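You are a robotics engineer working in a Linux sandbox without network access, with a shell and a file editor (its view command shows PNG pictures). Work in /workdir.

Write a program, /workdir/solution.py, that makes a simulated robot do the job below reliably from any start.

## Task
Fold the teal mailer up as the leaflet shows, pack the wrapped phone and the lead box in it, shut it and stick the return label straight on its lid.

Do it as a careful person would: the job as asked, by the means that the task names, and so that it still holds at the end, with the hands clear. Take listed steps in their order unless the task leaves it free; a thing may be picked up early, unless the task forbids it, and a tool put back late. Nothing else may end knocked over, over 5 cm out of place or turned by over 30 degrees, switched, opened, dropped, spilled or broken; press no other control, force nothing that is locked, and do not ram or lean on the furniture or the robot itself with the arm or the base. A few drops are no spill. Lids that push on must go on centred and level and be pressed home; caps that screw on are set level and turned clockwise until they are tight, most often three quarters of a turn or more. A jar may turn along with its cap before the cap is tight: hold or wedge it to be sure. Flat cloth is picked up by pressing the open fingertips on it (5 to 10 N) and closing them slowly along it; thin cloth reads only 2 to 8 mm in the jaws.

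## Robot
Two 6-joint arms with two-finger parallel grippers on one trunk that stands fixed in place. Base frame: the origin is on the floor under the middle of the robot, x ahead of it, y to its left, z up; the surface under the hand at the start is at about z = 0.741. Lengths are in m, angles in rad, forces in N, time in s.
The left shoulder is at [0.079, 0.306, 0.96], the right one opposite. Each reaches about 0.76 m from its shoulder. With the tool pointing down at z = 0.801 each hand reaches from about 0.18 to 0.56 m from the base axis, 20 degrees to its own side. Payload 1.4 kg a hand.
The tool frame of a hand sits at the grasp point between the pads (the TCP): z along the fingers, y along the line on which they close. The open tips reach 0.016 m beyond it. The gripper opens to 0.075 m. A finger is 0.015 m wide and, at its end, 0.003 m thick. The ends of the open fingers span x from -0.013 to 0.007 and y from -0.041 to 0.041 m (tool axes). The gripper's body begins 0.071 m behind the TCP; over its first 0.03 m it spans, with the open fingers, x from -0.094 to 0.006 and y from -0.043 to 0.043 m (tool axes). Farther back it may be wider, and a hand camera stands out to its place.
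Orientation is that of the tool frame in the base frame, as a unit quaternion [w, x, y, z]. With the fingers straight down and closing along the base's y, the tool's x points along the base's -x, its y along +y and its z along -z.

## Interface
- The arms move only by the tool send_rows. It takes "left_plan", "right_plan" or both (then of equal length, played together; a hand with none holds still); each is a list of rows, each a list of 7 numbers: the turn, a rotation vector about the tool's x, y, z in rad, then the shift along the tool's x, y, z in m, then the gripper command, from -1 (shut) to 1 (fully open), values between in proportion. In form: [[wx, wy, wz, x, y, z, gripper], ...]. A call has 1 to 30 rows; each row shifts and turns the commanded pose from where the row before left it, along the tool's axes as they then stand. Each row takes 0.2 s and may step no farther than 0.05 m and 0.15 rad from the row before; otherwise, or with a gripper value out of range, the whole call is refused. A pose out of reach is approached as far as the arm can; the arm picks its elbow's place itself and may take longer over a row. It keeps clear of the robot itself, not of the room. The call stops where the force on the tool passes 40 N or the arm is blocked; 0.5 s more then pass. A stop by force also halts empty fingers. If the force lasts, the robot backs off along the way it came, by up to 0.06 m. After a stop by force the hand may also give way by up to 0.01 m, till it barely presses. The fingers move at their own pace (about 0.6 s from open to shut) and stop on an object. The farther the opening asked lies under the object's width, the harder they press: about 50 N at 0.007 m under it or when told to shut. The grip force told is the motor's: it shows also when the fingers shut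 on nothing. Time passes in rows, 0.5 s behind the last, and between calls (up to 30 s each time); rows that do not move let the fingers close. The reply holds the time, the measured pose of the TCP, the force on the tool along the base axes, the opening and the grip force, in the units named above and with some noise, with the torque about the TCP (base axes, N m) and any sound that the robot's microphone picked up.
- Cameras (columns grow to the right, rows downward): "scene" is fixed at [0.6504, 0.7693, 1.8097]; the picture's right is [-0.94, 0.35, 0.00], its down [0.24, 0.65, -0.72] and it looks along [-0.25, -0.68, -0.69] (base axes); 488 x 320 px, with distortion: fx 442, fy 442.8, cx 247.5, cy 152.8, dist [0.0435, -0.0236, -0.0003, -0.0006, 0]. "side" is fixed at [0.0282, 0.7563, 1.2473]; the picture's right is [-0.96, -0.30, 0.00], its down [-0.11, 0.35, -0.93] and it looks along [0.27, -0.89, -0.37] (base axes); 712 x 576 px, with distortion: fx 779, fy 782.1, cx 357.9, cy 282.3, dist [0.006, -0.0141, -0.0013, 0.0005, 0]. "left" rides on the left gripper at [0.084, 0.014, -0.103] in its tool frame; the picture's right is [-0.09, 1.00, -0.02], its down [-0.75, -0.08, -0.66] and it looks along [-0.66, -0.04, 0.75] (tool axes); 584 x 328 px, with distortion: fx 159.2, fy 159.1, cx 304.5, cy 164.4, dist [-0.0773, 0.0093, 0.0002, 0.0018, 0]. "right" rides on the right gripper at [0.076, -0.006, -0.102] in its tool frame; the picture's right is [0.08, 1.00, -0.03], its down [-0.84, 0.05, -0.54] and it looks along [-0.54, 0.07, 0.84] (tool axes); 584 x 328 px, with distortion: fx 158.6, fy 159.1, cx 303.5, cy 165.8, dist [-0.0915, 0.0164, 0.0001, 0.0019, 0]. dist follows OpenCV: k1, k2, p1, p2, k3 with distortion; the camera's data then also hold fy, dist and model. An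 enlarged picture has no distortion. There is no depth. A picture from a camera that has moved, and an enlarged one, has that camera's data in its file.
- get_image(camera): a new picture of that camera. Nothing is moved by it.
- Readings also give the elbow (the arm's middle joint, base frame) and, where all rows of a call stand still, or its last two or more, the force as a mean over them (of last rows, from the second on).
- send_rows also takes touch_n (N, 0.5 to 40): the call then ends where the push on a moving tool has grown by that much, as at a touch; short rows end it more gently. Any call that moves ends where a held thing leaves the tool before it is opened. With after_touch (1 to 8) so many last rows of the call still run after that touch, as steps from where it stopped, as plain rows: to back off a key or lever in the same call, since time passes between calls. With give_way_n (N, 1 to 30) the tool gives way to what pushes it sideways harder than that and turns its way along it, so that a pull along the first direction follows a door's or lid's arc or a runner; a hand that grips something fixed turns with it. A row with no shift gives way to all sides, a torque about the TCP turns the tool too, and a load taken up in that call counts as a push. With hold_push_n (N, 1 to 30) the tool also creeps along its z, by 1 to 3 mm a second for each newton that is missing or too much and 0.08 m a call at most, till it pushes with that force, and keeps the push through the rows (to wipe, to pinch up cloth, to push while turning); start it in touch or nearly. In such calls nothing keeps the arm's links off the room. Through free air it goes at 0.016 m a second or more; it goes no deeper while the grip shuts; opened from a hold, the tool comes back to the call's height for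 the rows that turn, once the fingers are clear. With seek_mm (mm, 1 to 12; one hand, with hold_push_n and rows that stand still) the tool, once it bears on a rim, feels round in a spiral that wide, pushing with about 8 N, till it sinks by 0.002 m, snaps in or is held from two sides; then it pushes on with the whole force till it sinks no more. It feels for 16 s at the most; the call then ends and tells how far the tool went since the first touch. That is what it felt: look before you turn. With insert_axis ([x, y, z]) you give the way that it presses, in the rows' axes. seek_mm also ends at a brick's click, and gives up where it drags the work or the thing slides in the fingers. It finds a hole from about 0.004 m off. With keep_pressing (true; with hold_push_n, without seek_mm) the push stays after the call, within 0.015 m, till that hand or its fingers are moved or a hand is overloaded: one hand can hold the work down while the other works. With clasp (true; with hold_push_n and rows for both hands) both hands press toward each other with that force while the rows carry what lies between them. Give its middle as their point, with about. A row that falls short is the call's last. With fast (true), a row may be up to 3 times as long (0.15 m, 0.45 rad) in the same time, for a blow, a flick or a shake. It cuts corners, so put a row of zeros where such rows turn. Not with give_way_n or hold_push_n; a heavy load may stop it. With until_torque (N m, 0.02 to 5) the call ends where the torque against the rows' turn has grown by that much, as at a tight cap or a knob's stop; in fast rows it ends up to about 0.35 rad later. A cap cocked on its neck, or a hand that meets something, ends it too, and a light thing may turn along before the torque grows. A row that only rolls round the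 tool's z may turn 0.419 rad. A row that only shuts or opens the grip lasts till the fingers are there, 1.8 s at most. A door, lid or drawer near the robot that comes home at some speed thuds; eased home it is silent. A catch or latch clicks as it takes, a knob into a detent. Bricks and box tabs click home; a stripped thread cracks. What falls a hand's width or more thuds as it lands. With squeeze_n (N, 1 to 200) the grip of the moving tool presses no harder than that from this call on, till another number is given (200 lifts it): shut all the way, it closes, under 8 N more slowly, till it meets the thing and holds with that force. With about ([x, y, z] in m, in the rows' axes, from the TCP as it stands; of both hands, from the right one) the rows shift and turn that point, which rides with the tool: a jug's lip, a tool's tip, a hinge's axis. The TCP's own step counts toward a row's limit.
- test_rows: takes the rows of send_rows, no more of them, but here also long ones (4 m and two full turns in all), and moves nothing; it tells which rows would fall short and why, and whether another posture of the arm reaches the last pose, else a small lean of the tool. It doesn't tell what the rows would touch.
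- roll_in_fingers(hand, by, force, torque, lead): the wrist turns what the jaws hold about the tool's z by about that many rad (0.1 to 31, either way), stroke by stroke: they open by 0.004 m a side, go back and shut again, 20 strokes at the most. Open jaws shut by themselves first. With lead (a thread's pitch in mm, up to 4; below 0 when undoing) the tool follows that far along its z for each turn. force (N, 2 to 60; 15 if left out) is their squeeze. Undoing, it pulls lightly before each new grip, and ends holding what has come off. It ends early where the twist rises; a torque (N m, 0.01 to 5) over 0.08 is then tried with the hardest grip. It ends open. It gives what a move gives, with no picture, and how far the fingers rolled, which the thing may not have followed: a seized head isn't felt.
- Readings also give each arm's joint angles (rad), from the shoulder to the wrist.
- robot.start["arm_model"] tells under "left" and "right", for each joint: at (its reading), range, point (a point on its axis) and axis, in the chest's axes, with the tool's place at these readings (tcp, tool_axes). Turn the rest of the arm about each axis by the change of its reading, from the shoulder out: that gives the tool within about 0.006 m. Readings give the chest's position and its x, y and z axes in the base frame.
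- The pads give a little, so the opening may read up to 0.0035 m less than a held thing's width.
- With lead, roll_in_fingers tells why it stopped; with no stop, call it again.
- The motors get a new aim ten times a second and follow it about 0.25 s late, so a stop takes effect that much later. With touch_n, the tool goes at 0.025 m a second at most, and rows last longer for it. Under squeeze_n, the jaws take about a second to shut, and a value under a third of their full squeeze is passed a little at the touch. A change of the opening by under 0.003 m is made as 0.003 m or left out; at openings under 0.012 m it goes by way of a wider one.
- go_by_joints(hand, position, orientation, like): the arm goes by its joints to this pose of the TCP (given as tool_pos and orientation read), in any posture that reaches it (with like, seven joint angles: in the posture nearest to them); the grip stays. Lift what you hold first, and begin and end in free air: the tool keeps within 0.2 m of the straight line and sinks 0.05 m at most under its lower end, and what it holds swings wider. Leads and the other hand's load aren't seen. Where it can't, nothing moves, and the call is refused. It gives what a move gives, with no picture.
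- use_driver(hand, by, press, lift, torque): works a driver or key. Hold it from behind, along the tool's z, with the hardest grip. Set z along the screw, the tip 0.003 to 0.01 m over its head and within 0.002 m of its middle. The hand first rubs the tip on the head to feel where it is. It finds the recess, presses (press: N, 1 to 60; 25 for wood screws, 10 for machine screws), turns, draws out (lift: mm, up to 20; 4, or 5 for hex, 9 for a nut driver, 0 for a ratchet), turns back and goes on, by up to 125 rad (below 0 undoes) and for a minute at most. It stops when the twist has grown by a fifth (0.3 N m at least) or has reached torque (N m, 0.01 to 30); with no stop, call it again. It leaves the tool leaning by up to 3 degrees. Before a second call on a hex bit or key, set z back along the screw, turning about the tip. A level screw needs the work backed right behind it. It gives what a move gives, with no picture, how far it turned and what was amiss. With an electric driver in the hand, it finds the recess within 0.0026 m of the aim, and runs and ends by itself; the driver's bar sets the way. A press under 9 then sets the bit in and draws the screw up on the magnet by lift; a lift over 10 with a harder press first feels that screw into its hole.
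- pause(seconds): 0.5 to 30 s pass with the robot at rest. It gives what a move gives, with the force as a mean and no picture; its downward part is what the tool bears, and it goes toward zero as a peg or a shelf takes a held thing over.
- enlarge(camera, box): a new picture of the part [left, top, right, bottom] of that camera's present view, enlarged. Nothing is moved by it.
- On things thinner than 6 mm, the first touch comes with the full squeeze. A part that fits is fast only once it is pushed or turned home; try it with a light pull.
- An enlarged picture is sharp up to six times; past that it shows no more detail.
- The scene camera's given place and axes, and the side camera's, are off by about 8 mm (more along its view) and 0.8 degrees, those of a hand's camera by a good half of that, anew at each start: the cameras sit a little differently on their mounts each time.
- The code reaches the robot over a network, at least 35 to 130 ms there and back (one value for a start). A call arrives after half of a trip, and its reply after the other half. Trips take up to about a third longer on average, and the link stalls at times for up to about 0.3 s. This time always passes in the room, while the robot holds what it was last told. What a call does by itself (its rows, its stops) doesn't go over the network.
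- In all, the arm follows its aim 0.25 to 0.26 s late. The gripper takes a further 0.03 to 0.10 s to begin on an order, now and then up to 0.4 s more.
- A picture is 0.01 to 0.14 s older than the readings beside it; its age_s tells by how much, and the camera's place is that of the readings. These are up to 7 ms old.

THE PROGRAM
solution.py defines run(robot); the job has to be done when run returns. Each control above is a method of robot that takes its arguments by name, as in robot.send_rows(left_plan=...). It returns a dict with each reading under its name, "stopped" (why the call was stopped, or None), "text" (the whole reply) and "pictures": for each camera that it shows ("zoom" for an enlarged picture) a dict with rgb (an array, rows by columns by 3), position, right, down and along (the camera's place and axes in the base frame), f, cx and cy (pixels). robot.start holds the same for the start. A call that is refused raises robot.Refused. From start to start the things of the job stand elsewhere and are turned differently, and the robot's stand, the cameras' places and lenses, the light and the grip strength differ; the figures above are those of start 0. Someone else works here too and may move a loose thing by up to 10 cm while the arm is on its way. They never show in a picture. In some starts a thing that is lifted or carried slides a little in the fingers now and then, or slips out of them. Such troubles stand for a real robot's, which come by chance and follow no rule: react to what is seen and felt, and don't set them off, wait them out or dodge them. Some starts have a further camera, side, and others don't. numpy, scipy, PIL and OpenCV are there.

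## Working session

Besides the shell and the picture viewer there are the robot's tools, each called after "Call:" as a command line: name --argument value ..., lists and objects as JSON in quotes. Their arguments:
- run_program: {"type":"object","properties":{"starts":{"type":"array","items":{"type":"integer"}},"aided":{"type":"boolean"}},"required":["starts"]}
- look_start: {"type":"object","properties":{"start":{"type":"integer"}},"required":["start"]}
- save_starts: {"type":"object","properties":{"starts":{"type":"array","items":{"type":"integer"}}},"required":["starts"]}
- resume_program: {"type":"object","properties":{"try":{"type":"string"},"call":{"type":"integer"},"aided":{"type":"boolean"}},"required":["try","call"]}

Start 0 reads:
time_s: 0.0
left_tool_pos: [0.2986, 0.3978, 0.9533]
left_orientation: [-0.009, -0.004, 1.0, 0.002]
left_ft_force: [0.8, 0.2, 0.1]
left_ft_torque: [0.02, -0.02, -0.01]
left_finger_gap: 0.0749
left_grasp_force: 0.1
left_joint angles: [-0.328, 0.122, 0.0, 1.805, 1.23, 1.583, -0.319]
left_elbow: [0.109, 0.317, 1.2221]
right_tool_pos: [0.3309, -0.3141, 0.9539]
right_orientation: [-0.002, -0.009, 1.0, 0.005]
right_ft_force: [0.4, 0.6, 0.5]
right_ft_torque: [-0.01, 0.01, -0.02]
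right_finger_gap: 0.0749
right_grasp_force: 0.0
right_joint angles: [-0.049, 0.173, 0.0, 1.742, 1.232, 1.56, -0.066]
right_elbow: [0.125, -0.303, 1.2199]
chest position: [-0.0, -0.0, 0.96]
chest axes: [[1.0, 0.0, 0.0], [0.0, 1.0, 0.0], [0.0, 0.0, 1.0]]
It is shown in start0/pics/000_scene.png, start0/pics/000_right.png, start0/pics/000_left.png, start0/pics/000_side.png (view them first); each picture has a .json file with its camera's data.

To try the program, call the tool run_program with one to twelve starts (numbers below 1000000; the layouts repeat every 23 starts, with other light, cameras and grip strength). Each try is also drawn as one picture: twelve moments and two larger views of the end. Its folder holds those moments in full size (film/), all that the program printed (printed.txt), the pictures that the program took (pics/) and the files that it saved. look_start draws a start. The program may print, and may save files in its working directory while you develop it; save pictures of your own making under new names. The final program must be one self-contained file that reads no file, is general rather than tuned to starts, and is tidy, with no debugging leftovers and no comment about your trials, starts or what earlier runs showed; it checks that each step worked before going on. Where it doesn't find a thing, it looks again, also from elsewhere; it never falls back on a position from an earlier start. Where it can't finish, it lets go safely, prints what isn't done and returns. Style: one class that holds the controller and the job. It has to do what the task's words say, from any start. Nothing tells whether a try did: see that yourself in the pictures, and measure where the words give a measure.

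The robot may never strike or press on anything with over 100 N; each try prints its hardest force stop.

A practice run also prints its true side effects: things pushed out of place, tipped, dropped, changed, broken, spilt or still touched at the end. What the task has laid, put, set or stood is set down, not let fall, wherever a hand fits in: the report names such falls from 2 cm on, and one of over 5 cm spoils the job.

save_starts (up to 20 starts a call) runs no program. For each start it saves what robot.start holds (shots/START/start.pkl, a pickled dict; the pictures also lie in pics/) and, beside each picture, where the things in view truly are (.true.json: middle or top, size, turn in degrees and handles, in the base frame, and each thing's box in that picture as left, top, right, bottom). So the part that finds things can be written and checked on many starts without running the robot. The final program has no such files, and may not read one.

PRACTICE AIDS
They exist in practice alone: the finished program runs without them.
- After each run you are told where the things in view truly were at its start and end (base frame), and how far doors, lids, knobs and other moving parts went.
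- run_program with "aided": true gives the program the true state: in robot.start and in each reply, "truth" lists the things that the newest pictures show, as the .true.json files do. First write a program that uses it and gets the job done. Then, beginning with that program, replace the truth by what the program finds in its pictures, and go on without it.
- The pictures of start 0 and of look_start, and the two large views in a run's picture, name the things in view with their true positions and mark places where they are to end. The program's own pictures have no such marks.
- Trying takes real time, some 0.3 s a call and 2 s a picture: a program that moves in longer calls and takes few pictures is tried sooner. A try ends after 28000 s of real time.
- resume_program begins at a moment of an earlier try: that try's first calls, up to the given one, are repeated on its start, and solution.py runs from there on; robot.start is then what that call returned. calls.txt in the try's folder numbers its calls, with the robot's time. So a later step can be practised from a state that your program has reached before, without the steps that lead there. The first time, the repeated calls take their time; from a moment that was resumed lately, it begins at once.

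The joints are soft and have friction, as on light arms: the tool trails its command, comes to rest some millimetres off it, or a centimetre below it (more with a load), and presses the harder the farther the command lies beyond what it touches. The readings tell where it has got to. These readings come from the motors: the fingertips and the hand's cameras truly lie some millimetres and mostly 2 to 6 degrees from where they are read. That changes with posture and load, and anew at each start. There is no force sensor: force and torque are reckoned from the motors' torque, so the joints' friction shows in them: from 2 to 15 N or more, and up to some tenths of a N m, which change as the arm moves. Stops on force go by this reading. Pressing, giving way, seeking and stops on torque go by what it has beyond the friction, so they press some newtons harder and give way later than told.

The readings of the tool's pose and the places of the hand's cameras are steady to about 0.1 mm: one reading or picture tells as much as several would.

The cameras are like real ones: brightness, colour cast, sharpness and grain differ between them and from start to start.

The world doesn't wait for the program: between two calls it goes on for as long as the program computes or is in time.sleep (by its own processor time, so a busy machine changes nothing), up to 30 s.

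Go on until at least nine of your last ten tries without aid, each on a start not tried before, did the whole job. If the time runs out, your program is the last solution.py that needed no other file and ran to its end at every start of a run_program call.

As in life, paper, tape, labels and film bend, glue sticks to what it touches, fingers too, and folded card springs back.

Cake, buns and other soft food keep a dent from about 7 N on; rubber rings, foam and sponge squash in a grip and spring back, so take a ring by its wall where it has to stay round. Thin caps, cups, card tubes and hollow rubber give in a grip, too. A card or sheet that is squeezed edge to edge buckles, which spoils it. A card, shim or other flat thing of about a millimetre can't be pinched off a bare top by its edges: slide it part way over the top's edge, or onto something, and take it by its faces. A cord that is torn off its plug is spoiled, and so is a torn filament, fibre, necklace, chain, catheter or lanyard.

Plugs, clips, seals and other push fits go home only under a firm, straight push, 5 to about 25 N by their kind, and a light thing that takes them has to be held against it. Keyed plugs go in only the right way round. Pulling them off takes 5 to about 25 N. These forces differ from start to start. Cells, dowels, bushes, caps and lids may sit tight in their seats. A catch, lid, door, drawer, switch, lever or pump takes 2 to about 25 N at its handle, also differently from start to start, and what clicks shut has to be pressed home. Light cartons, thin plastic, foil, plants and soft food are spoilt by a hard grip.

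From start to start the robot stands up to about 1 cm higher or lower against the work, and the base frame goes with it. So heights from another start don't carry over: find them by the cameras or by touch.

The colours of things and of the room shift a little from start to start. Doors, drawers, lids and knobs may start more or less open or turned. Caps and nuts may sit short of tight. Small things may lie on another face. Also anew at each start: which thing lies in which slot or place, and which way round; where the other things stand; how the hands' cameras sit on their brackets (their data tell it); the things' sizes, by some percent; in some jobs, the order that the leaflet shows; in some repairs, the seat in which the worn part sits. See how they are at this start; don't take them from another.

```bash
cd /workdir; ls -laR . | head -50; for f in start0/pics/*.json; do echo $f; cat $f; echo; done; nproc; free -g; python3 -V
```

```text
.:
total 16
drwxr-xr-x  4 agent agent 4096 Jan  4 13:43 .
drwxr-xr-x 22 root  root  4096 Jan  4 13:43 ..
drwxr-xr-x  2 agent agent 4096 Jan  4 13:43 pics
drwxr-xr-x  3 agent agent 4096 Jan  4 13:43 start0

./pics:
total 8
drwxr-xr-x 2 agent agent 4096 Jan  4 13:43 .
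drwxr-xr-x 4 agent agent 4096 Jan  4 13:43 ..

./start0:
total 12
drwxr-xr-x 3 agent agent 4096 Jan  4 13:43 .
drwxr-xr-x 4 agent agent 4096 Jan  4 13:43 ..
drwxr-xr-x 2 agent agent 4096 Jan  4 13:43 pics

./start0/pics:
total 1460
drwxr-xr-x 2 agent agent   4096 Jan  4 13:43 .
drwxr-xr-x 3 agent agent   4096 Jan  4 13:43 ..
-rw-r--r-- 1 agent agent    277 Jan  1  1970 000_left.json
-rw-r--r-- 1 agent agent 275875 Jan  1  1970 000_left.png
-rw-r--r-- 1 agent agent    276 Jan  1  1970 000_right.json
-rw-r--r-- 1 agent agent 312267 Jan  1  1970 000_right.png
-rw-r--r-- 1 agent agent    277 Jan  1  1970 000_scene.json
-rw-r--r-- 1 agent agent 262068 Jan  1  1970 000_scene.png
-rw-r--r-- 1 agent agent    275 Jan  1  1970 000_side.json
-rw-r--r-- 1 agent agent 610384 Jan  1  1970 000_side.png
start0/pics/000_left.json
{"position": [0.2156, 0.4126, 1.0576], "right": [0.0771, 0.9967, 0.0251], "down": [0.7626, -0.0751, 0.6425], "along": [0.6423, -0.0304, -0.7658], "f": 159.2, "cx": 304.5, "cy": 164.4, "fy": 159.1, "dist": [-0.0773, 0.0093, 0.0002, 0.0018, 0], "model": "radial", "age_s": 0.038}
start0/pics/000_right.json
{"position": [0.2563, -0.323, 1.0564], "right": [-0.0974, 0.9945, 0.0402], "down": [0.8401, 0.0605, 0.5391], "along": [0.5336, 0.0863, -0.8413], "f": 158.6, "cx": 303.5, "cy": 165.8, "fy": 159.1, "dist": [-0.0915, 0.0164, 0.0001, 0.0019, 0], "model": "radial", "age_s": 0.023}
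start0/pics/000_scene.json
{"position": [0.6504, 0.7693, 1.8097], "right": [-0.9381, 0.3464, 0.0], "down": [0.2394, 0.6483, -0.7228], "along": [-0.2503, -0.678, -0.6911], "f": 442.0, "cx": 247.5, "cy": 152.8, "fy": 442.8, "dist": [0.0435, -0.0236, -0.0003, -0.0006, 0], "model": "radial", "age_s": 0.032}
start0/pics/000_side.json
{"position": [0.0282, 0.7563, 1.2473], "right": [-0.9554, -0.2952, 0.0], "down": [-0.1085, 0.3511, -0.93], "along": [0.2746, -0.8886, -0.3675], "f": 779.0, "cx": 357.9, "cy": 282.3, "fy": 782.1, "dist": [0.006, -0.0141, -0.0013, 0.0005, 0], "model": "radial", "age_s": 0.055}
2
               total        used        free      shared  buff/cache   available
Mem:               3           0           3           0           0           3
Swap:              0           0           0
Python 3.13.15
```

View /workdir/start0/pics/000_scene.png

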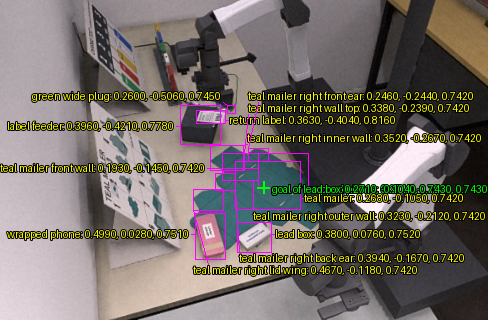

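View /workdir/start0/pics/000_side.png

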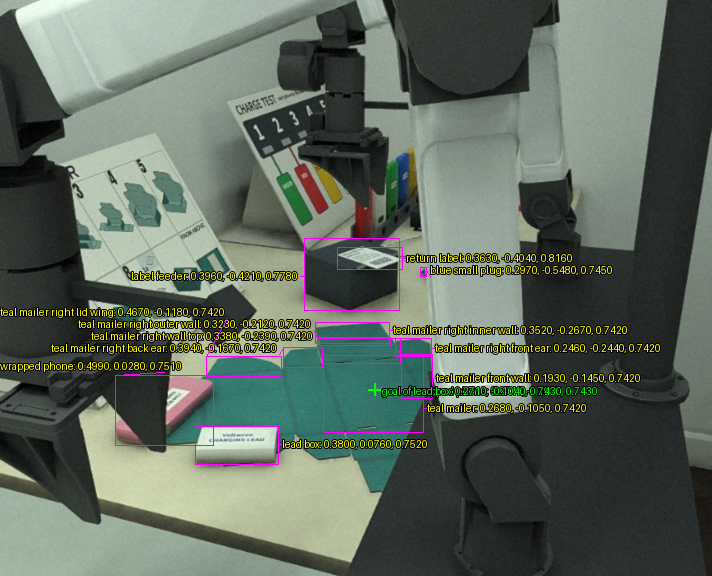

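View /workdir/start0/pics/000_left.png

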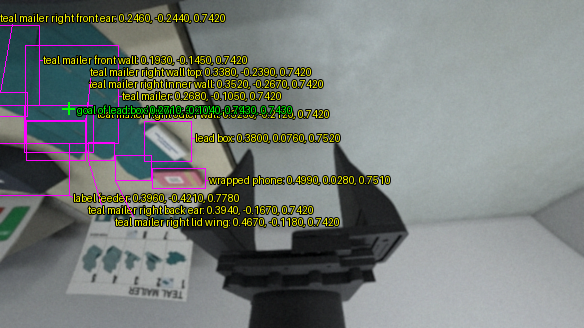

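View /workdir/start0/pics/000_right.png

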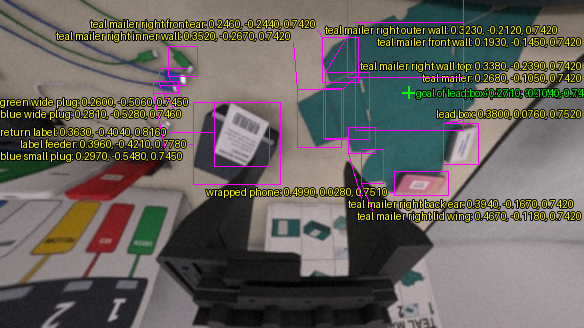

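Call:
save_starts --starts '[0,1,2,3,4,5,6,7,8,9,10,11]'

```text
shots/0: start.pkl, pics/000_scene.true.json, pics/000_right.true.json, pics/000_left.true.json, pics/000_side.true.json
shots/1: start.pkl, pics/000_scene.true.json, pics/000_right.true.json, pics/000_left.true.json, pics/000_side.true.json
shots/2: start.pkl, pics/000_scene.true.json, pics/000_right.true.json, pics/000_left.true.json, pics/000_side.true.json
shots/3: start.pkl, pics/000_scene.true.json, pics/000_right.true.json, pics/000_left.true.json, pics/000_side.true.json
shots/4: start.pkl, pics/000_scene.true.json, pics/000_right.true.json, pics/000_left.true.json, pics/000_side.true.json
shots/5: start.pkl, pics/000_scene.true.json, pics/000_right.true.json, pics/000_left.true.json, pics/000_side.true.json
shots/6: start.pkl, pics/000_scene.true.json, pics/000_right.true.json, pics/000_left.true.json, pics/000_side.true.json
shots/7: start.pkl, pics/000_scene.true.json, pics/000_right.true.json, pics/000_left.true.json, pics/000_side.true.json
shots/8: start.pkl, pics/000_scene.true.json, pics/000_right.true.json, pics/000_left.true.json, pics/000_side.true.json
shots/9: start.pkl, pics/000_scene.true.json, pics/000_right.true.json, pics/000_left.true.json, pics/000_side.true.json
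shots/10: start.pkl, pics/000_scene.true.json, pics/000_right.true.json, pics/000_left.true.json, pics/000_side.true.json
shots/11: start.pkl, pics/000_scene.true.json, pics/000_right.true.json, pics/000_left.true.json, pics/000_side.true.json
```

```bash
cd /workdir; ls -R shots/0; for f in shots/0/pics/*.true.json; do echo $f; cat $f; echo; done; python3 -c "
import pickle,pprint
s=pickle.load(open('shots/0/start.pkl','rb'))
for k,v in s.items():
    if k=='pictures':
        for c,p in v.items(): print(c,{a:(b if a!='rgb' else b.shape) for a,b in p.items()})
    else: print(k,':',v)
"
```

```text
shots/0:
pics
start.pkl

shots/0/pics:
000_left.json
000_left.png
000_left.true.json
000_right.json
000_right.png
000_right.true.json
000_scene.json
000_scene.png
000_scene.true.json
000_side.json
000_side.png
000_side.true.json
shots/0/pics/000_left.true.json
{"time_s": 0.0, "things": [{"name": "teal mailer", "centre": [0.268, -0.105, 0.742], "size": [0.181, 0.112, 0.002], "yaw": -62.0, "tilt": 0, "foot_top_z": [0.741, 0.743], "box": [25, 45, 118, 143]}, {"name": "wrapped phone", "centre": [0.499, 0.028, 0.751], "size": [0.138, 0.058, 0.017], "yaw": -93.0, "tilt": 0, "foot_top_z": [0.743, 0.76], "box": [152, 168, 205, 188]}, {"name": "teal mailer inside", "top": [0.271, -0.104, 0.743], "size": [0.142, 0.086], "yaw": -62.0}, {"name": "lead box", "centre": [0.38, 0.076, 0.752], "size": [0.087, 0.046, 0.019], "yaw": -162.0, "tilt": 0, "foot_top_z": [0.743, 0.762], "box": [144, 121, 191, 161]}, {"name": "return label", "centre": [0.363, -0.404, 0.816], "size": [0.06, 0.09, 0.0], "yaw": -117.0, "tilt": 0, "foot_top_z": [0.815, 0.817]}, {"name": "teal mailer right inner wall", "centre": [0.352, -0.267, 0.742], "handles": [[0.362, -0.285, 0.742]], "moves": "turns", "axis": [-0.89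, -0.47, 0.0], "pivot": [0.339, -0.241, 0.742], "now": -0.0, "shut_open": [90.0, 0.0], "box": [26, 121, 85, 160]}, {"name": "label feeder", "centre": [0.396, -0.421, 0.778], "size": [0.12, 0.118, 0.075], "yaw": -117.0, "tilt": 0, "foot_top_z": [0.741, 0.816], "box": [-1, 143, 69, 195]}, {"name": "teal mailer right wall top", "centre": [0.338, -0.239, 0.742], "moves": "turns", "axis": [-0.89, -0.47, 0.0], "pivot": [0.337, -0.237, 0.742], "now": -0.0, "shut_open": [90.0, 0.0], "box": [26, 120, 86, 152]}, {"name": "teal mailer right outer wall", "centre": [0.323, -0.212, 0.742], "moves": "turns", "axis": [-0.89, -0.47, 0.0], "pivot": [0.31, -0.186, 0.742], "now": -0.0, "shut_open": [90.0, 0.0], "box": [24, 105, 93, 152]}, {"name": "teal mailer right front ear", "centre": [0.246, -0.244, 0.742], "handles": [[0.259, -0.26, 0.742]], "moves": "turns", "axis": [-0.89, -0.47, 0.0], "pivot": [0.233, -0.223, 0.742], "now": -0.0, "shut_open": [90.0, 0.0], "box": [-3, 92, 27, 116]}, {"name": "teal mailer right back ear", "centre": [0.394, -0.167, 0.742], "handles": [[0.4, -0.186, 0.742]], "moves": "turns", "axis": [-0.89, -0.47, 0.0], "pivot": [0.384, -0.144, 0.742], "now": -0.0, "shut_open": [90.0, 0.0], "box": [88, 142, 114, 160]}, {"name": "green wide plug", "centre": [0.26, -0.506, 0.745], "size": [0.017, 0.009, 0.035], "yaw": 130.0, "tilt": 90, "foot_top_z": [0.741, 0.75]}, {"name": "blue wide plug", "centre": [0.281, -0.528, 0.746], "size": [0.017, 0.009, 0.035], "yaw": 167.0, "tilt": 88, "foot_top_z": [0.741, 0.751]}, {"name": "teal mailer front wall", "centre": [0.193, -0.145, 0.742], "moves": "turns", "axis": [-0.47, 0.89, 0.0], "pivot": [0.218, -0.131, 0.742], "now": -0.0, "shut_open": [90.0, 0.0], "box": [-11, 25, 39, 105]}, {"name": "blue small plug", "centre": [0.297, -0.548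, 0.745], "size": [0.013, 0.008, 0.03], "yaw": 172.0, "tilt": 90, "foot_top_z": [0.741, 0.749]}, {"name": "teal mailer right lid wing", "centre": [0.467, -0.118, 0.742], "handles": [[0.487, -0.131, 0.742]], "moves": "turns", "axis": [-0.89, -0.47, 0.0], "pivot": [0.455, -0.1, 0.742], "now": 0.0, "shut_open": [90.0, 0.0], "box": [115, 155, 151, 180]}]}
shots/0/pics/000_right.true.json
{"time_s": 0.0, "things": [{"name": "teal mailer", "centre": [0.268, -0.105, 0.742], "size": [0.181, 0.112, 0.002], "yaw": -62.0, "tilt": 0, "foot_top_z": [0.741, 0.743], "box": [355, 22, 463, 130]}, {"name": "wrapped phone", "centre": [0.499, 0.028, 0.751], "size": [0.138, 0.058, 0.017], "yaw": -93.0, "tilt": 0, "foot_top_z": [0.743, 0.76], "box": [394, 171, 448, 195]}, {"name": "teal mailer inside", "top": [0.271, -0.104, 0.743], "size": [0.142, 0.086], "yaw": -62.0}, {"name": "lead box", "centre": [0.38, 0.076, 0.752], "size": [0.087, 0.046, 0.019], "yaw": -162.0, "tilt": 0, "foot_top_z": [0.743, 0.762], "box": [443, 123, 478, 164]}, {"name": "return label", "centre": [0.363, -0.404, 0.816], "size": [0.06, 0.09, 0.0], "yaw": -117.0, "tilt": 0, "foot_top_z": [0.815, 0.817], "box": [214, 102, 269, 166]}, {"name": "teal mailer right inner wall", "centre": [0.352, -0.267, 0.742], "handles": [[0.362, -0.285, 0.742]], "moves": "turns", "axis": [-0.89, -0.47, 0.0], "pivot": [0.339, -0.241, 0.742], "now": -0.0, "shut_open": [90.0, 0.0], "box": [297, 89, 341, 147]}, {"name": "label feeder", "centre": [0.396, -0.421, 0.778], "size": [0.12, 0.118, 0.075], "yaw": -117.0, "tilt": 0, "foot_top_z": [0.741, 0.816], "box": [193, 102, 280, 184]}, {"name": "teal mailer right wall top", "centre": [0.338, -0.239, 0.742], "moves": "turns", "axis": [-0.89, -0.47, 0.0], "pivot": [0.337, -0.237, 0.742], "now": -0.0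, "shut_open": [90.0, 0.0], "box": [323, 88, 343, 138]}, {"name": "teal mailer right outer wall", "centre": [0.323, -0.212, 0.742], "moves": "turns", "axis": [-0.89, -0.47, 0.0], "pivot": [0.31, -0.186, 0.742], "now": -0.0, "shut_open": [90.0, 0.0], "box": [325, 72, 369, 139]}, {"name": "teal mailer right front ear", "centre": [0.246, -0.244, 0.742], "handles": [[0.259, -0.26, 0.742]], "moves": "turns", "axis": [-0.89, -0.47, 0.0], "pivot": [0.233, -0.223, 0.742], "now": -0.0, "shut_open": [90.0, 0.0], "box": [322, 37, 358, 82]}, {"name": "teal mailer right back ear", "centre": [0.394, -0.167, 0.742], "handles": [[0.4, -0.186, 0.742]], "moves": "turns", "axis": [-0.89, -0.47, 0.0], "pivot": [0.384, -0.144, 0.742], "now": -0.0, "shut_open": [90.0, 0.0], "box": [348, 127, 375, 153]}, {"name": "green wide plug", "centre": [0.26, -0.506, 0.745], "size": [0.017, 0.009, 0.035], "yaw": 130.0, "tilt": 90, "foot_top_z": [0.741, 0.75], "box": [168, 46, 197, 76]}, {"name": "blue wide plug", "centre": [0.281, -0.528, 0.746], "size": [0.017, 0.009, 0.035], "yaw": 167.0, "tilt": 88, "foot_top_z": [0.741, 0.751], "box": [159, 68, 187, 85]}, {"name": "teal mailer front wall", "centre": [0.193, -0.145, 0.742], "moves": "turns", "axis": [-0.47, 0.89, 0.0], "pivot": [0.218, -0.131, 0.742], "now": -0.0, "shut_open": [90.0, 0.0], "box": [347, -7, 463, 77]}, {"name": "blue small plug", "centre": [0.297, -0.548, 0.745], "size": [0.013, 0.008, 0.03], "yaw": 172.0, "tilt": 90, "foot_top_z": [0.741, 0.749], "box": [153, 81, 178, 93]}, {"name": "teal mailer right lid wing", "centre": [0.467, -0.118, 0.742], "handles": [[0.487, -0.131, 0.742]], "moves": "turns", "axis": [-0.89, -0.47, 0.0], "pivot": [0.455, -0.1, 0.742], "now": 0.0, "shut_open": [90.0, 0.0], "box": [361, 149, 383, 183]}]}
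shots/0/pics/000_scene.true.json
{"time_s": 0.0, "things": [{"name": "teal mailer", "centre": [0.268, -0.105, 0.742], "size": [0.181, 0.112, 0.002], "yaw": -62.0, "tilt": 0, "foot_top_z": [0.741, 0.743], "box": [235, 161, 300, 209]}, {"name": "wrapped phone", "centre": [0.499, 0.028, 0.751], "size": [0.138, 0.058, 0.017], "yaw": -93.0, "tilt": 0, "foot_top_z": [0.743, 0.76], "box": [195, 213, 225, 259]}, {"name": "teal mailer inside", "top": [0.271, -0.104, 0.743], "size": [0.142, 0.086], "yaw": -62.0}, {"name": "lead box", "centre": [0.38, 0.076, 0.752], "size": [0.087, 0.046, 0.019], "yaw": -162.0, "tilt": 0, "foot_top_z": [0.743, 0.762], "box": [237, 222, 271, 252]}, {"name": "return label", "centre": [0.363, -0.404, 0.816], "size": [0.06, 0.09, 0.0], "yaw": -117.0, "tilt": 0, "foot_top_z": [0.815, 0.817], "box": [196, 110, 225, 123]}, {"name": "teal mailer right inner wall", "centre": [0.352, -0.267, 0.742], "handles": [[0.362, -0.285, 0.742]], "moves": "turns", "axis": [-0.89, -0.47, 0.0], "pivot": [0.339, -0.241, 0.742], "now": -0.0, "shut_open": [90.0, 0.0], "box": [210, 145, 243, 170]}, {"name": "label feeder", "centre": [0.396, -0.421, 0.778], "size": [0.12, 0.118, 0.075], "yaw": -117.0, "tilt": 0, "foot_top_z": [0.741, 0.816], "box": [180, 105, 220, 144]}, {"name": "teal mailer right wall top", "centre": [0.338, -0.239, 0.742], "moves": "turns", "axis": [-0.89, -0.47, 0.0], "pivot": [0.337, -0.237, 0.742], "now": -0.0, "shut_open": [90.0, 0.0], "box": [222, 153, 244, 170]}, {"name": "teal mailer right outer wall", "centre": [0.323, -0.212, 0.742], "moves": "turns", "axis": [-0.89, -0.47, 0.0], "pivot": [0.31, -0.186, 0.742], "now": -0.0, "shut_open": [90.0, 0.0], "box": [222, 153, 258, 180]}, {"name": "teal mailer right front ear", "centre": [0.246, -0.244, 0.742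], "handles": [[0.259, -0.26, 0.742]], "moves": "turns", "axis": [-0.89, -0.47, 0.0], "pivot": [0.233, -0.223, 0.742], "now": -0.0, "shut_open": [90.0, 0.0], "box": [248, 148, 268, 161]}, {"name": "teal mailer right back ear", "centre": [0.394, -0.167, 0.742], "handles": [[0.4, -0.186, 0.742]], "moves": "turns", "axis": [-0.89, -0.47, 0.0], "pivot": [0.384, -0.144, 0.742], "now": -0.0, "shut_open": [90.0, 0.0], "box": [215, 173, 235, 190]}, {"name": "green wide plug", "centre": [0.26, -0.506, 0.745], "size": [0.017, 0.009, 0.035], "yaw": 130.0, "tilt": 90, "foot_top_z": [0.741, 0.75], "box": [227, 105, 235, 113]}, {"name": "blue wide plug", "centre": [0.281, -0.528, 0.746], "size": [0.017, 0.009, 0.035], "yaw": 167.0, "tilt": 88, "foot_top_z": [0.741, 0.751]}, {"name": "teal mailer front wall", "centre": [0.193, -0.145, 0.742], "moves": "turns", "axis": [-0.47, 0.89, 0.0], "pivot": [0.218, -0.131, 0.742], "now": -0.0, "shut_open": [90.0, 0.0], "box": [258, 153, 308, 188]}, {"name": "blue small plug", "centre": [0.297, -0.548, 0.745], "size": [0.013, 0.008, 0.03], "yaw": 172.0, "tilt": 90, "foot_top_z": [0.741, 0.749]}, {"name": "teal mailer right lid wing", "centre": [0.467, -0.118, 0.742], "handles": [[0.487, -0.131, 0.742]], "moves": "turns", "axis": [-0.89, -0.47, 0.0], "pivot": [0.455, -0.1, 0.742], "now": 0.0, "shut_open": [90.0, 0.0], "box": [193, 189, 223, 210]}]}
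shots/0/pics/000_side.true.json
{"time_s": 0.0, "things": [{"name": "teal mailer", "centre": [0.268, -0.105, 0.742], "size": [0.181, 0.112, 0.002], "yaw": -62.0, "tilt": 0, "foot_top_z": [0.741, 0.743], "box": [323, 355, 423, 432]}, {"name": "wrapped phone", "centre": [0.499, 0.028, 0.751], "size": [0.138, 0.058, 0.017], "yaw": -93.0, "tilt": 0, "foot_top_z": [0.743, 0.76], "box": [115, 375, 213, 445]}, {"name": "teal mailer inside", "top": [0.271, -0.104, 0.743], "size": [0.142, 0.086], "yaw": -62.0}, {"name": "lead box", "centre": [0.38, 0.076, 0.752], "size": [0.087, 0.046, 0.019], "yaw": -162.0, "tilt": 0, "foot_top_z": [0.743, 0.762], "box": [195, 426, 278, 464]}, {"name": "return label", "centre": [0.363, -0.404, 0.816], "size": [0.06, 0.09, 0.0], "yaw": -117.0, "tilt": 0, "foot_top_z": [0.815, 0.817], "box": [337, 247, 402, 269]}, {"name": "teal mailer right inner wall", "centre": [0.352, -0.267, 0.742], "handles": [[0.362, -0.285, 0.742]], "moves": "turns", "axis": [-0.89, -0.47, 0.0], "pivot": [0.339, -0.241, 0.742], "now": -0.0, "shut_open": [90.0, 0.0], "box": [315, 322, 389, 343]}, {"name": "label feeder", "centre": [0.396, -0.421, 0.778], "size": [0.12, 0.118, 0.075], "yaw": -117.0, "tilt": 0, "foot_top_z": [0.741, 0.816], "box": [304, 238, 399, 310]}, {"name": "teal mailer right wall top", "centre": [0.338, -0.239, 0.742], "moves": "turns", "axis": [-0.89, -0.47, 0.0], "pivot": [0.337, -0.237, 0.742], "now": -0.0, "shut_open": [90.0, 0.0], "box": [319, 337, 390, 345]}, {"name": "teal mailer right outer wall", "centre": [0.323, -0.212, 0.742], "moves": "turns", "axis": [-0.89, -0.47, 0.0], "pivot": [0.31, -0.186, 0.742], "now": -0.0, "shut_open": [90.0, 0.0], "box": [317, 338, 400, 363]}, {"name": "teal mailer right front ear", "centre": [0.246, -0.244, 0.742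], "handles": [[0.259, -0.26, 0.742]], "moves": "turns", "axis": [-0.89, -0.47, 0.0], "pivot": [0.233, -0.223, 0.742], "now": -0.0, "shut_open": [90.0, 0.0], "box": [395, 338, 431, 356]}, {"name": "teal mailer right back ear", "centre": [0.394, -0.167, 0.742], "handles": [[0.4, -0.186, 0.742]], "moves": "turns", "axis": [-0.89, -0.47, 0.0], "pivot": [0.384, -0.144, 0.742], "now": -0.0, "shut_open": [90.0, 0.0], "box": [283, 347, 322, 367]}, {"name": "green wide plug", "centre": [0.26, -0.506, 0.745], "size": [0.017, 0.009, 0.035], "yaw": 130.0, "tilt": 90, "foot_top_z": [0.741, 0.75]}, {"name": "blue wide plug", "centre": [0.281, -0.528, 0.746], "size": [0.017, 0.009, 0.035], "yaw": 167.0, "tilt": 88, "foot_top_z": [0.741, 0.751]}, {"name": "teal mailer front wall", "centre": [0.193, -0.145, 0.742], "moves": "turns", "axis": [-0.47, 0.89, 0.0], "pivot": [0.218, -0.131, 0.742], "now": -0.0, "shut_open": [90.0, 0.0], "box": [401, 354, 432, 398]}, {"name": "blue small plug", "centre": [0.297, -0.548, 0.745], "size": [0.013, 0.008, 0.03], "yaw": 172.0, "tilt": 90, "foot_top_z": [0.741, 0.749], "box": [420, 267, 426, 276]}, {"name": "teal mailer right lid wing", "centre": [0.467, -0.118, 0.742], "handles": [[0.487, -0.131, 0.742]], "moves": "turns", "axis": [-0.89, -0.47, 0.0], "pivot": [0.455, -0.1, 0.742], "now": 0.0, "shut_open": [90.0, 0.0], "box": [206, 356, 281, 376]}]}
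stopped : None
text : time_s: 0.0
left_tool_pos: [0.2986, 0.3978, 0.9533]
left_orientation: [-0.009, -0.004, 1.0, 0.002]
left_ft_force: [0.8, 0.2, 0.1]
left_ft_torque: [0.02, -0.02, -0.01]
left_finger_gap: 0.0749
left_grasp_force: 0.1
left_joint angles: [-0.328, 0.122, 0.0, 1.805, 1.23, 1.583, -0.319]
left_elbow: [0.109, 0.317, 1.2221]
right_tool_pos: [0.3309, -0.3141, 0.9539]
right_orientation: [-0.002, -0.009, 1.0, 0.005]
right_ft_force: [0.4, 0.6, 0.5]
right_ft_torque: [-0.01, 0.01, -0.02]
right_finger_gap: 0.0749
right_grasp_force: 0.0
right_joint angles: [-0.049, 0.173, 0.0, 1.742, 1.232, 1.56, -0.066]
right_elbow: [0.125, -0.303, 1.2199]
chest position: [-0.0, -0.0, 0.96]
chest axes: [[1.0, 0.0, 0.0], [0.0, 1.0, 0.0], [0.0, 0.0, 1.0]]
time_s : 0.0
left_tool_pos : [0.2986, 0.3978, 0.9533]
left_orientation : [-0.009, -0.004, 1.0, 0.002]
left_ft_force : [0.8, 0.2, 0.1]
left_ft_torque : [0.02, -0.02, -0.01]
left_finger_gap : 0.0749
left_grasp_force : 0.1
left_joint angles : [-0.328, 0.122, 0.0, 1.805, 1.23, 1.583, -0.319]
left_elbow : [0.109, 0.317, 1.2221]
right_tool_pos : [0.3309, -0.3141, 0.9539]
right_orientation : [-0.002, -0.009, 1.0, 0.005]
right_ft_force : [0.4, 0.6, 0.5]
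right_ft_torque : [-0.01, 0.01, -0.02]
right_finger_gap : 0.0749
right_grasp_force : 0.0
right_joint angles : [-0.049, 0.173, 0.0, 1.742, 1.232, 1.56, -0.066]
right_elbow : [0.125, -0.303, 1.2199]
chest position : [-0.0, -0.0, 0.96]
chest axes : [[1.0, 0.0, 0.0], [0.0, 1.0, 0.0], [0.0, 0.0, 1.0]]
scene {'position': array([0.6504, 0.7693, 1.8097]), 'right': array([-0.9381,  0.3464,  0.    ]), 'down': array([ 0.2394,  0.6483, -0.7228]), 'along': array([-0.2503, -0.678 , -0.6911]), 'f': 442.0, 'cx': 247.5, 'cy': 152.8, 'fy': 442.8, 'dist': array([ 0.0435, -0.0236, -0.0003, -0.0006,  0.    ]), 'model': 'radial', 'age_s': 0.032, 'rgb': (320, 488, 3)}
right {'position': array([ 0.2563, -0.323 ,  1.0564]), 'right': array([-0.0974,  0.9945,  0.0402]), 'down': array([0.8401, 0.0605, 0.5391]), 'along': array([ 0.5336,  0.0863, -0.8413]), 'f': 158.6, 'cx': 303.5, 'cy': 165.8, 'fy': 159.1, 'dist': array([-0.0915,  0.0164,  0.0001,  0.0019,  0.    ]), 'model': 'radial', 'age_s': 0.023, 'rgb': (328, 584, 3)}
left {'position': array([0.2156, 0.4126, 1.0576]), 'right': array([0.0771, 0.9967, 0.0251]), 'down': array([ 0.7626, -0.0751,  0.6425]), 'along': array([ 0.6423, -0.0304, -0.7658]), 'f': 159.2, 'cx': 304.5, 'cy': 164.4, 'fy': 159.1, 'dist': array([-0.0773,  0.0093,  0.0002,  0.0018,  0.    ]), 'model': 'radial', 'age_s': 0.038, 'rgb': (328, 584, 3)}
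side {'position': array([0.0282, 0.7563, 1.2473]), 'right': array([-0.9554, -0.2952,  0.    ]), 'down': array([-0.1085,  0.3511, -0.93  ]), 'along': array([ 0.2746, -0.8886, -0.3675]), 'f': 779.0, 'cx': 357.9, 'cy': 282.3, 'fy': 782.1, 'dist': array([ 0.006 , -0.0141, -0.0013,  0.0005,  0.    ]), 'model': 'radial', 'age_s': 0.055, 'rgb': (576, 712, 3)}
arm_model : {'left': {'at': [-0.3276, 0.122, 0.0, 1.80467, 1.23011, 1.58214, -0.3194], 'range': [[-2.58309, 3.01942], [-1.53589, 2.05949], [0.0, 0.0], [0.03491, 3.05433], [-1.53589, 1.53589], [0.03491, 3.10669], [-2.05949, 2.05949]], 'point': [[0.06, 0.3, -0.0409], [0.0789, 0.3064, 0.0], [0.0789, 0.3064, 0.0], [0.1094, 0.3168, 0.262], [0.3466, 0.3974, 0.2329], [0.3829, 0.4098, 0.1583], [0.3449, 0.3973, 0.1236]], 'axis': [[0.0, 0.0, -1.0], [-0.3218, 0.9468, 0.0], [0.0, 0.0, 0.0], [-0.3218, 0.9468, 0.0], [-0.3218, 0.9468, 0.0], [0.9467, 0.3218, -0.0151], [0.018, -0.0059, 0.9998]], 'slides': [False, False, False, False, False, False, False], 'tcp': [0.2986, 0.3977, -0.0066], 'tool_axes': [[-0.9998, -0.0082, 0.0179], [-0.0081, 1.0, 0.0061], [-0.018, 0.0059, -0.9998]]}, 'right': {'at': [-0.048, 0.17261, 0.0, 1.74131, 1.23168, 1.56015, -0.0658], 'range': [[-2.58309, 3.01942], [-1.53589, 2.05949], [0.0, 0.0], [0.03491, 3.05433], [-1.53589, 1.53589], [0.03491, 3.10669], [-2.05949, 2.05949]], 'point': [[0.06, -0.3, -0.0409], [0.08, -0.3009, 0.0], [0.08, -0.3009, 0.0], [0.1253, -0.3031, 0.2601], [0.3759, -0.3152, 0.2341], [0.415, -0.3171, 0.16], [0.3755, -0.3148, 0.1248]], 'axis': [[0.0, 0.0, 1.0], [0.0481, 0.9988, 0.0], [0.0, 0.0, 0.0], [0.0481, 0.9988, 0.0], [0.0481, 0.9988, 0.0], [-0.9988, 0.048, 0.004], [-0.0035, 0.0109, -0.9999]], 'slides': [False, False, False, False, False, False, False], 'tcp': [0.331, -0.3142, -0.006], 'tool_axes':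 [[-0.9998, -0.0177, 0.0033], [-0.0177, 0.9998, 0.0109], [-0.0035, 0.0109, -0.9999]]}}
```

Call:
save_starts --starts '[12,13,14,15,16,17,18,19,20,21,22]'

```text
shots/12: start.pkl, pics/000_scene.true.json, pics/000_right.true.json, pics/000_left.true.json, pics/000_side.true.json
shots/13: start.pkl, pics/000_scene.true.json, pics/000_right.true.json, pics/000_left.true.json, pics/000_side.true.json
shots/14: start.pkl, pics/000_scene.true.json, pics/000_right.true.json, pics/000_left.true.json, pics/000_side.true.json
shots/15: start.pkl, pics/000_scene.true.json, pics/000_right.true.json, pics/000_left.true.json, pics/000_side.true.json
shots/16: start.pkl, pics/000_scene.true.json, pics/000_right.true.json, pics/000_left.true.json, pics/000_side.true.json
shots/17: start.pkl, pics/000_scene.true.json, pics/000_right.true.json, pics/000_left.true.json, pics/000_side.true.json
shots/18: start.pkl, pics/000_scene.true.json, pics/000_right.true.json, pics/000_left.true.json, pics/000_side.true.json
shots/19: start.pkl, pics/000_scene.true.json, pics/000_right.true.json, pics/000_left.true.json, pics/000_side.true.json
shots/20: start.pkl, pics/000_scene.true.json, pics/000_right.true.json, pics/000_left.true.json, pics/000_side.true.json
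shots/21: start.pkl, pics/000_scene.true.json, pics/000_right.true.json, pics/000_left.true.json, pics/000_side.true.json
shots/22: start.pkl, pics/000_scene.true.json, pics/000_right.true.json, pics/000_left.true.json, pics/000_side.true.json
```

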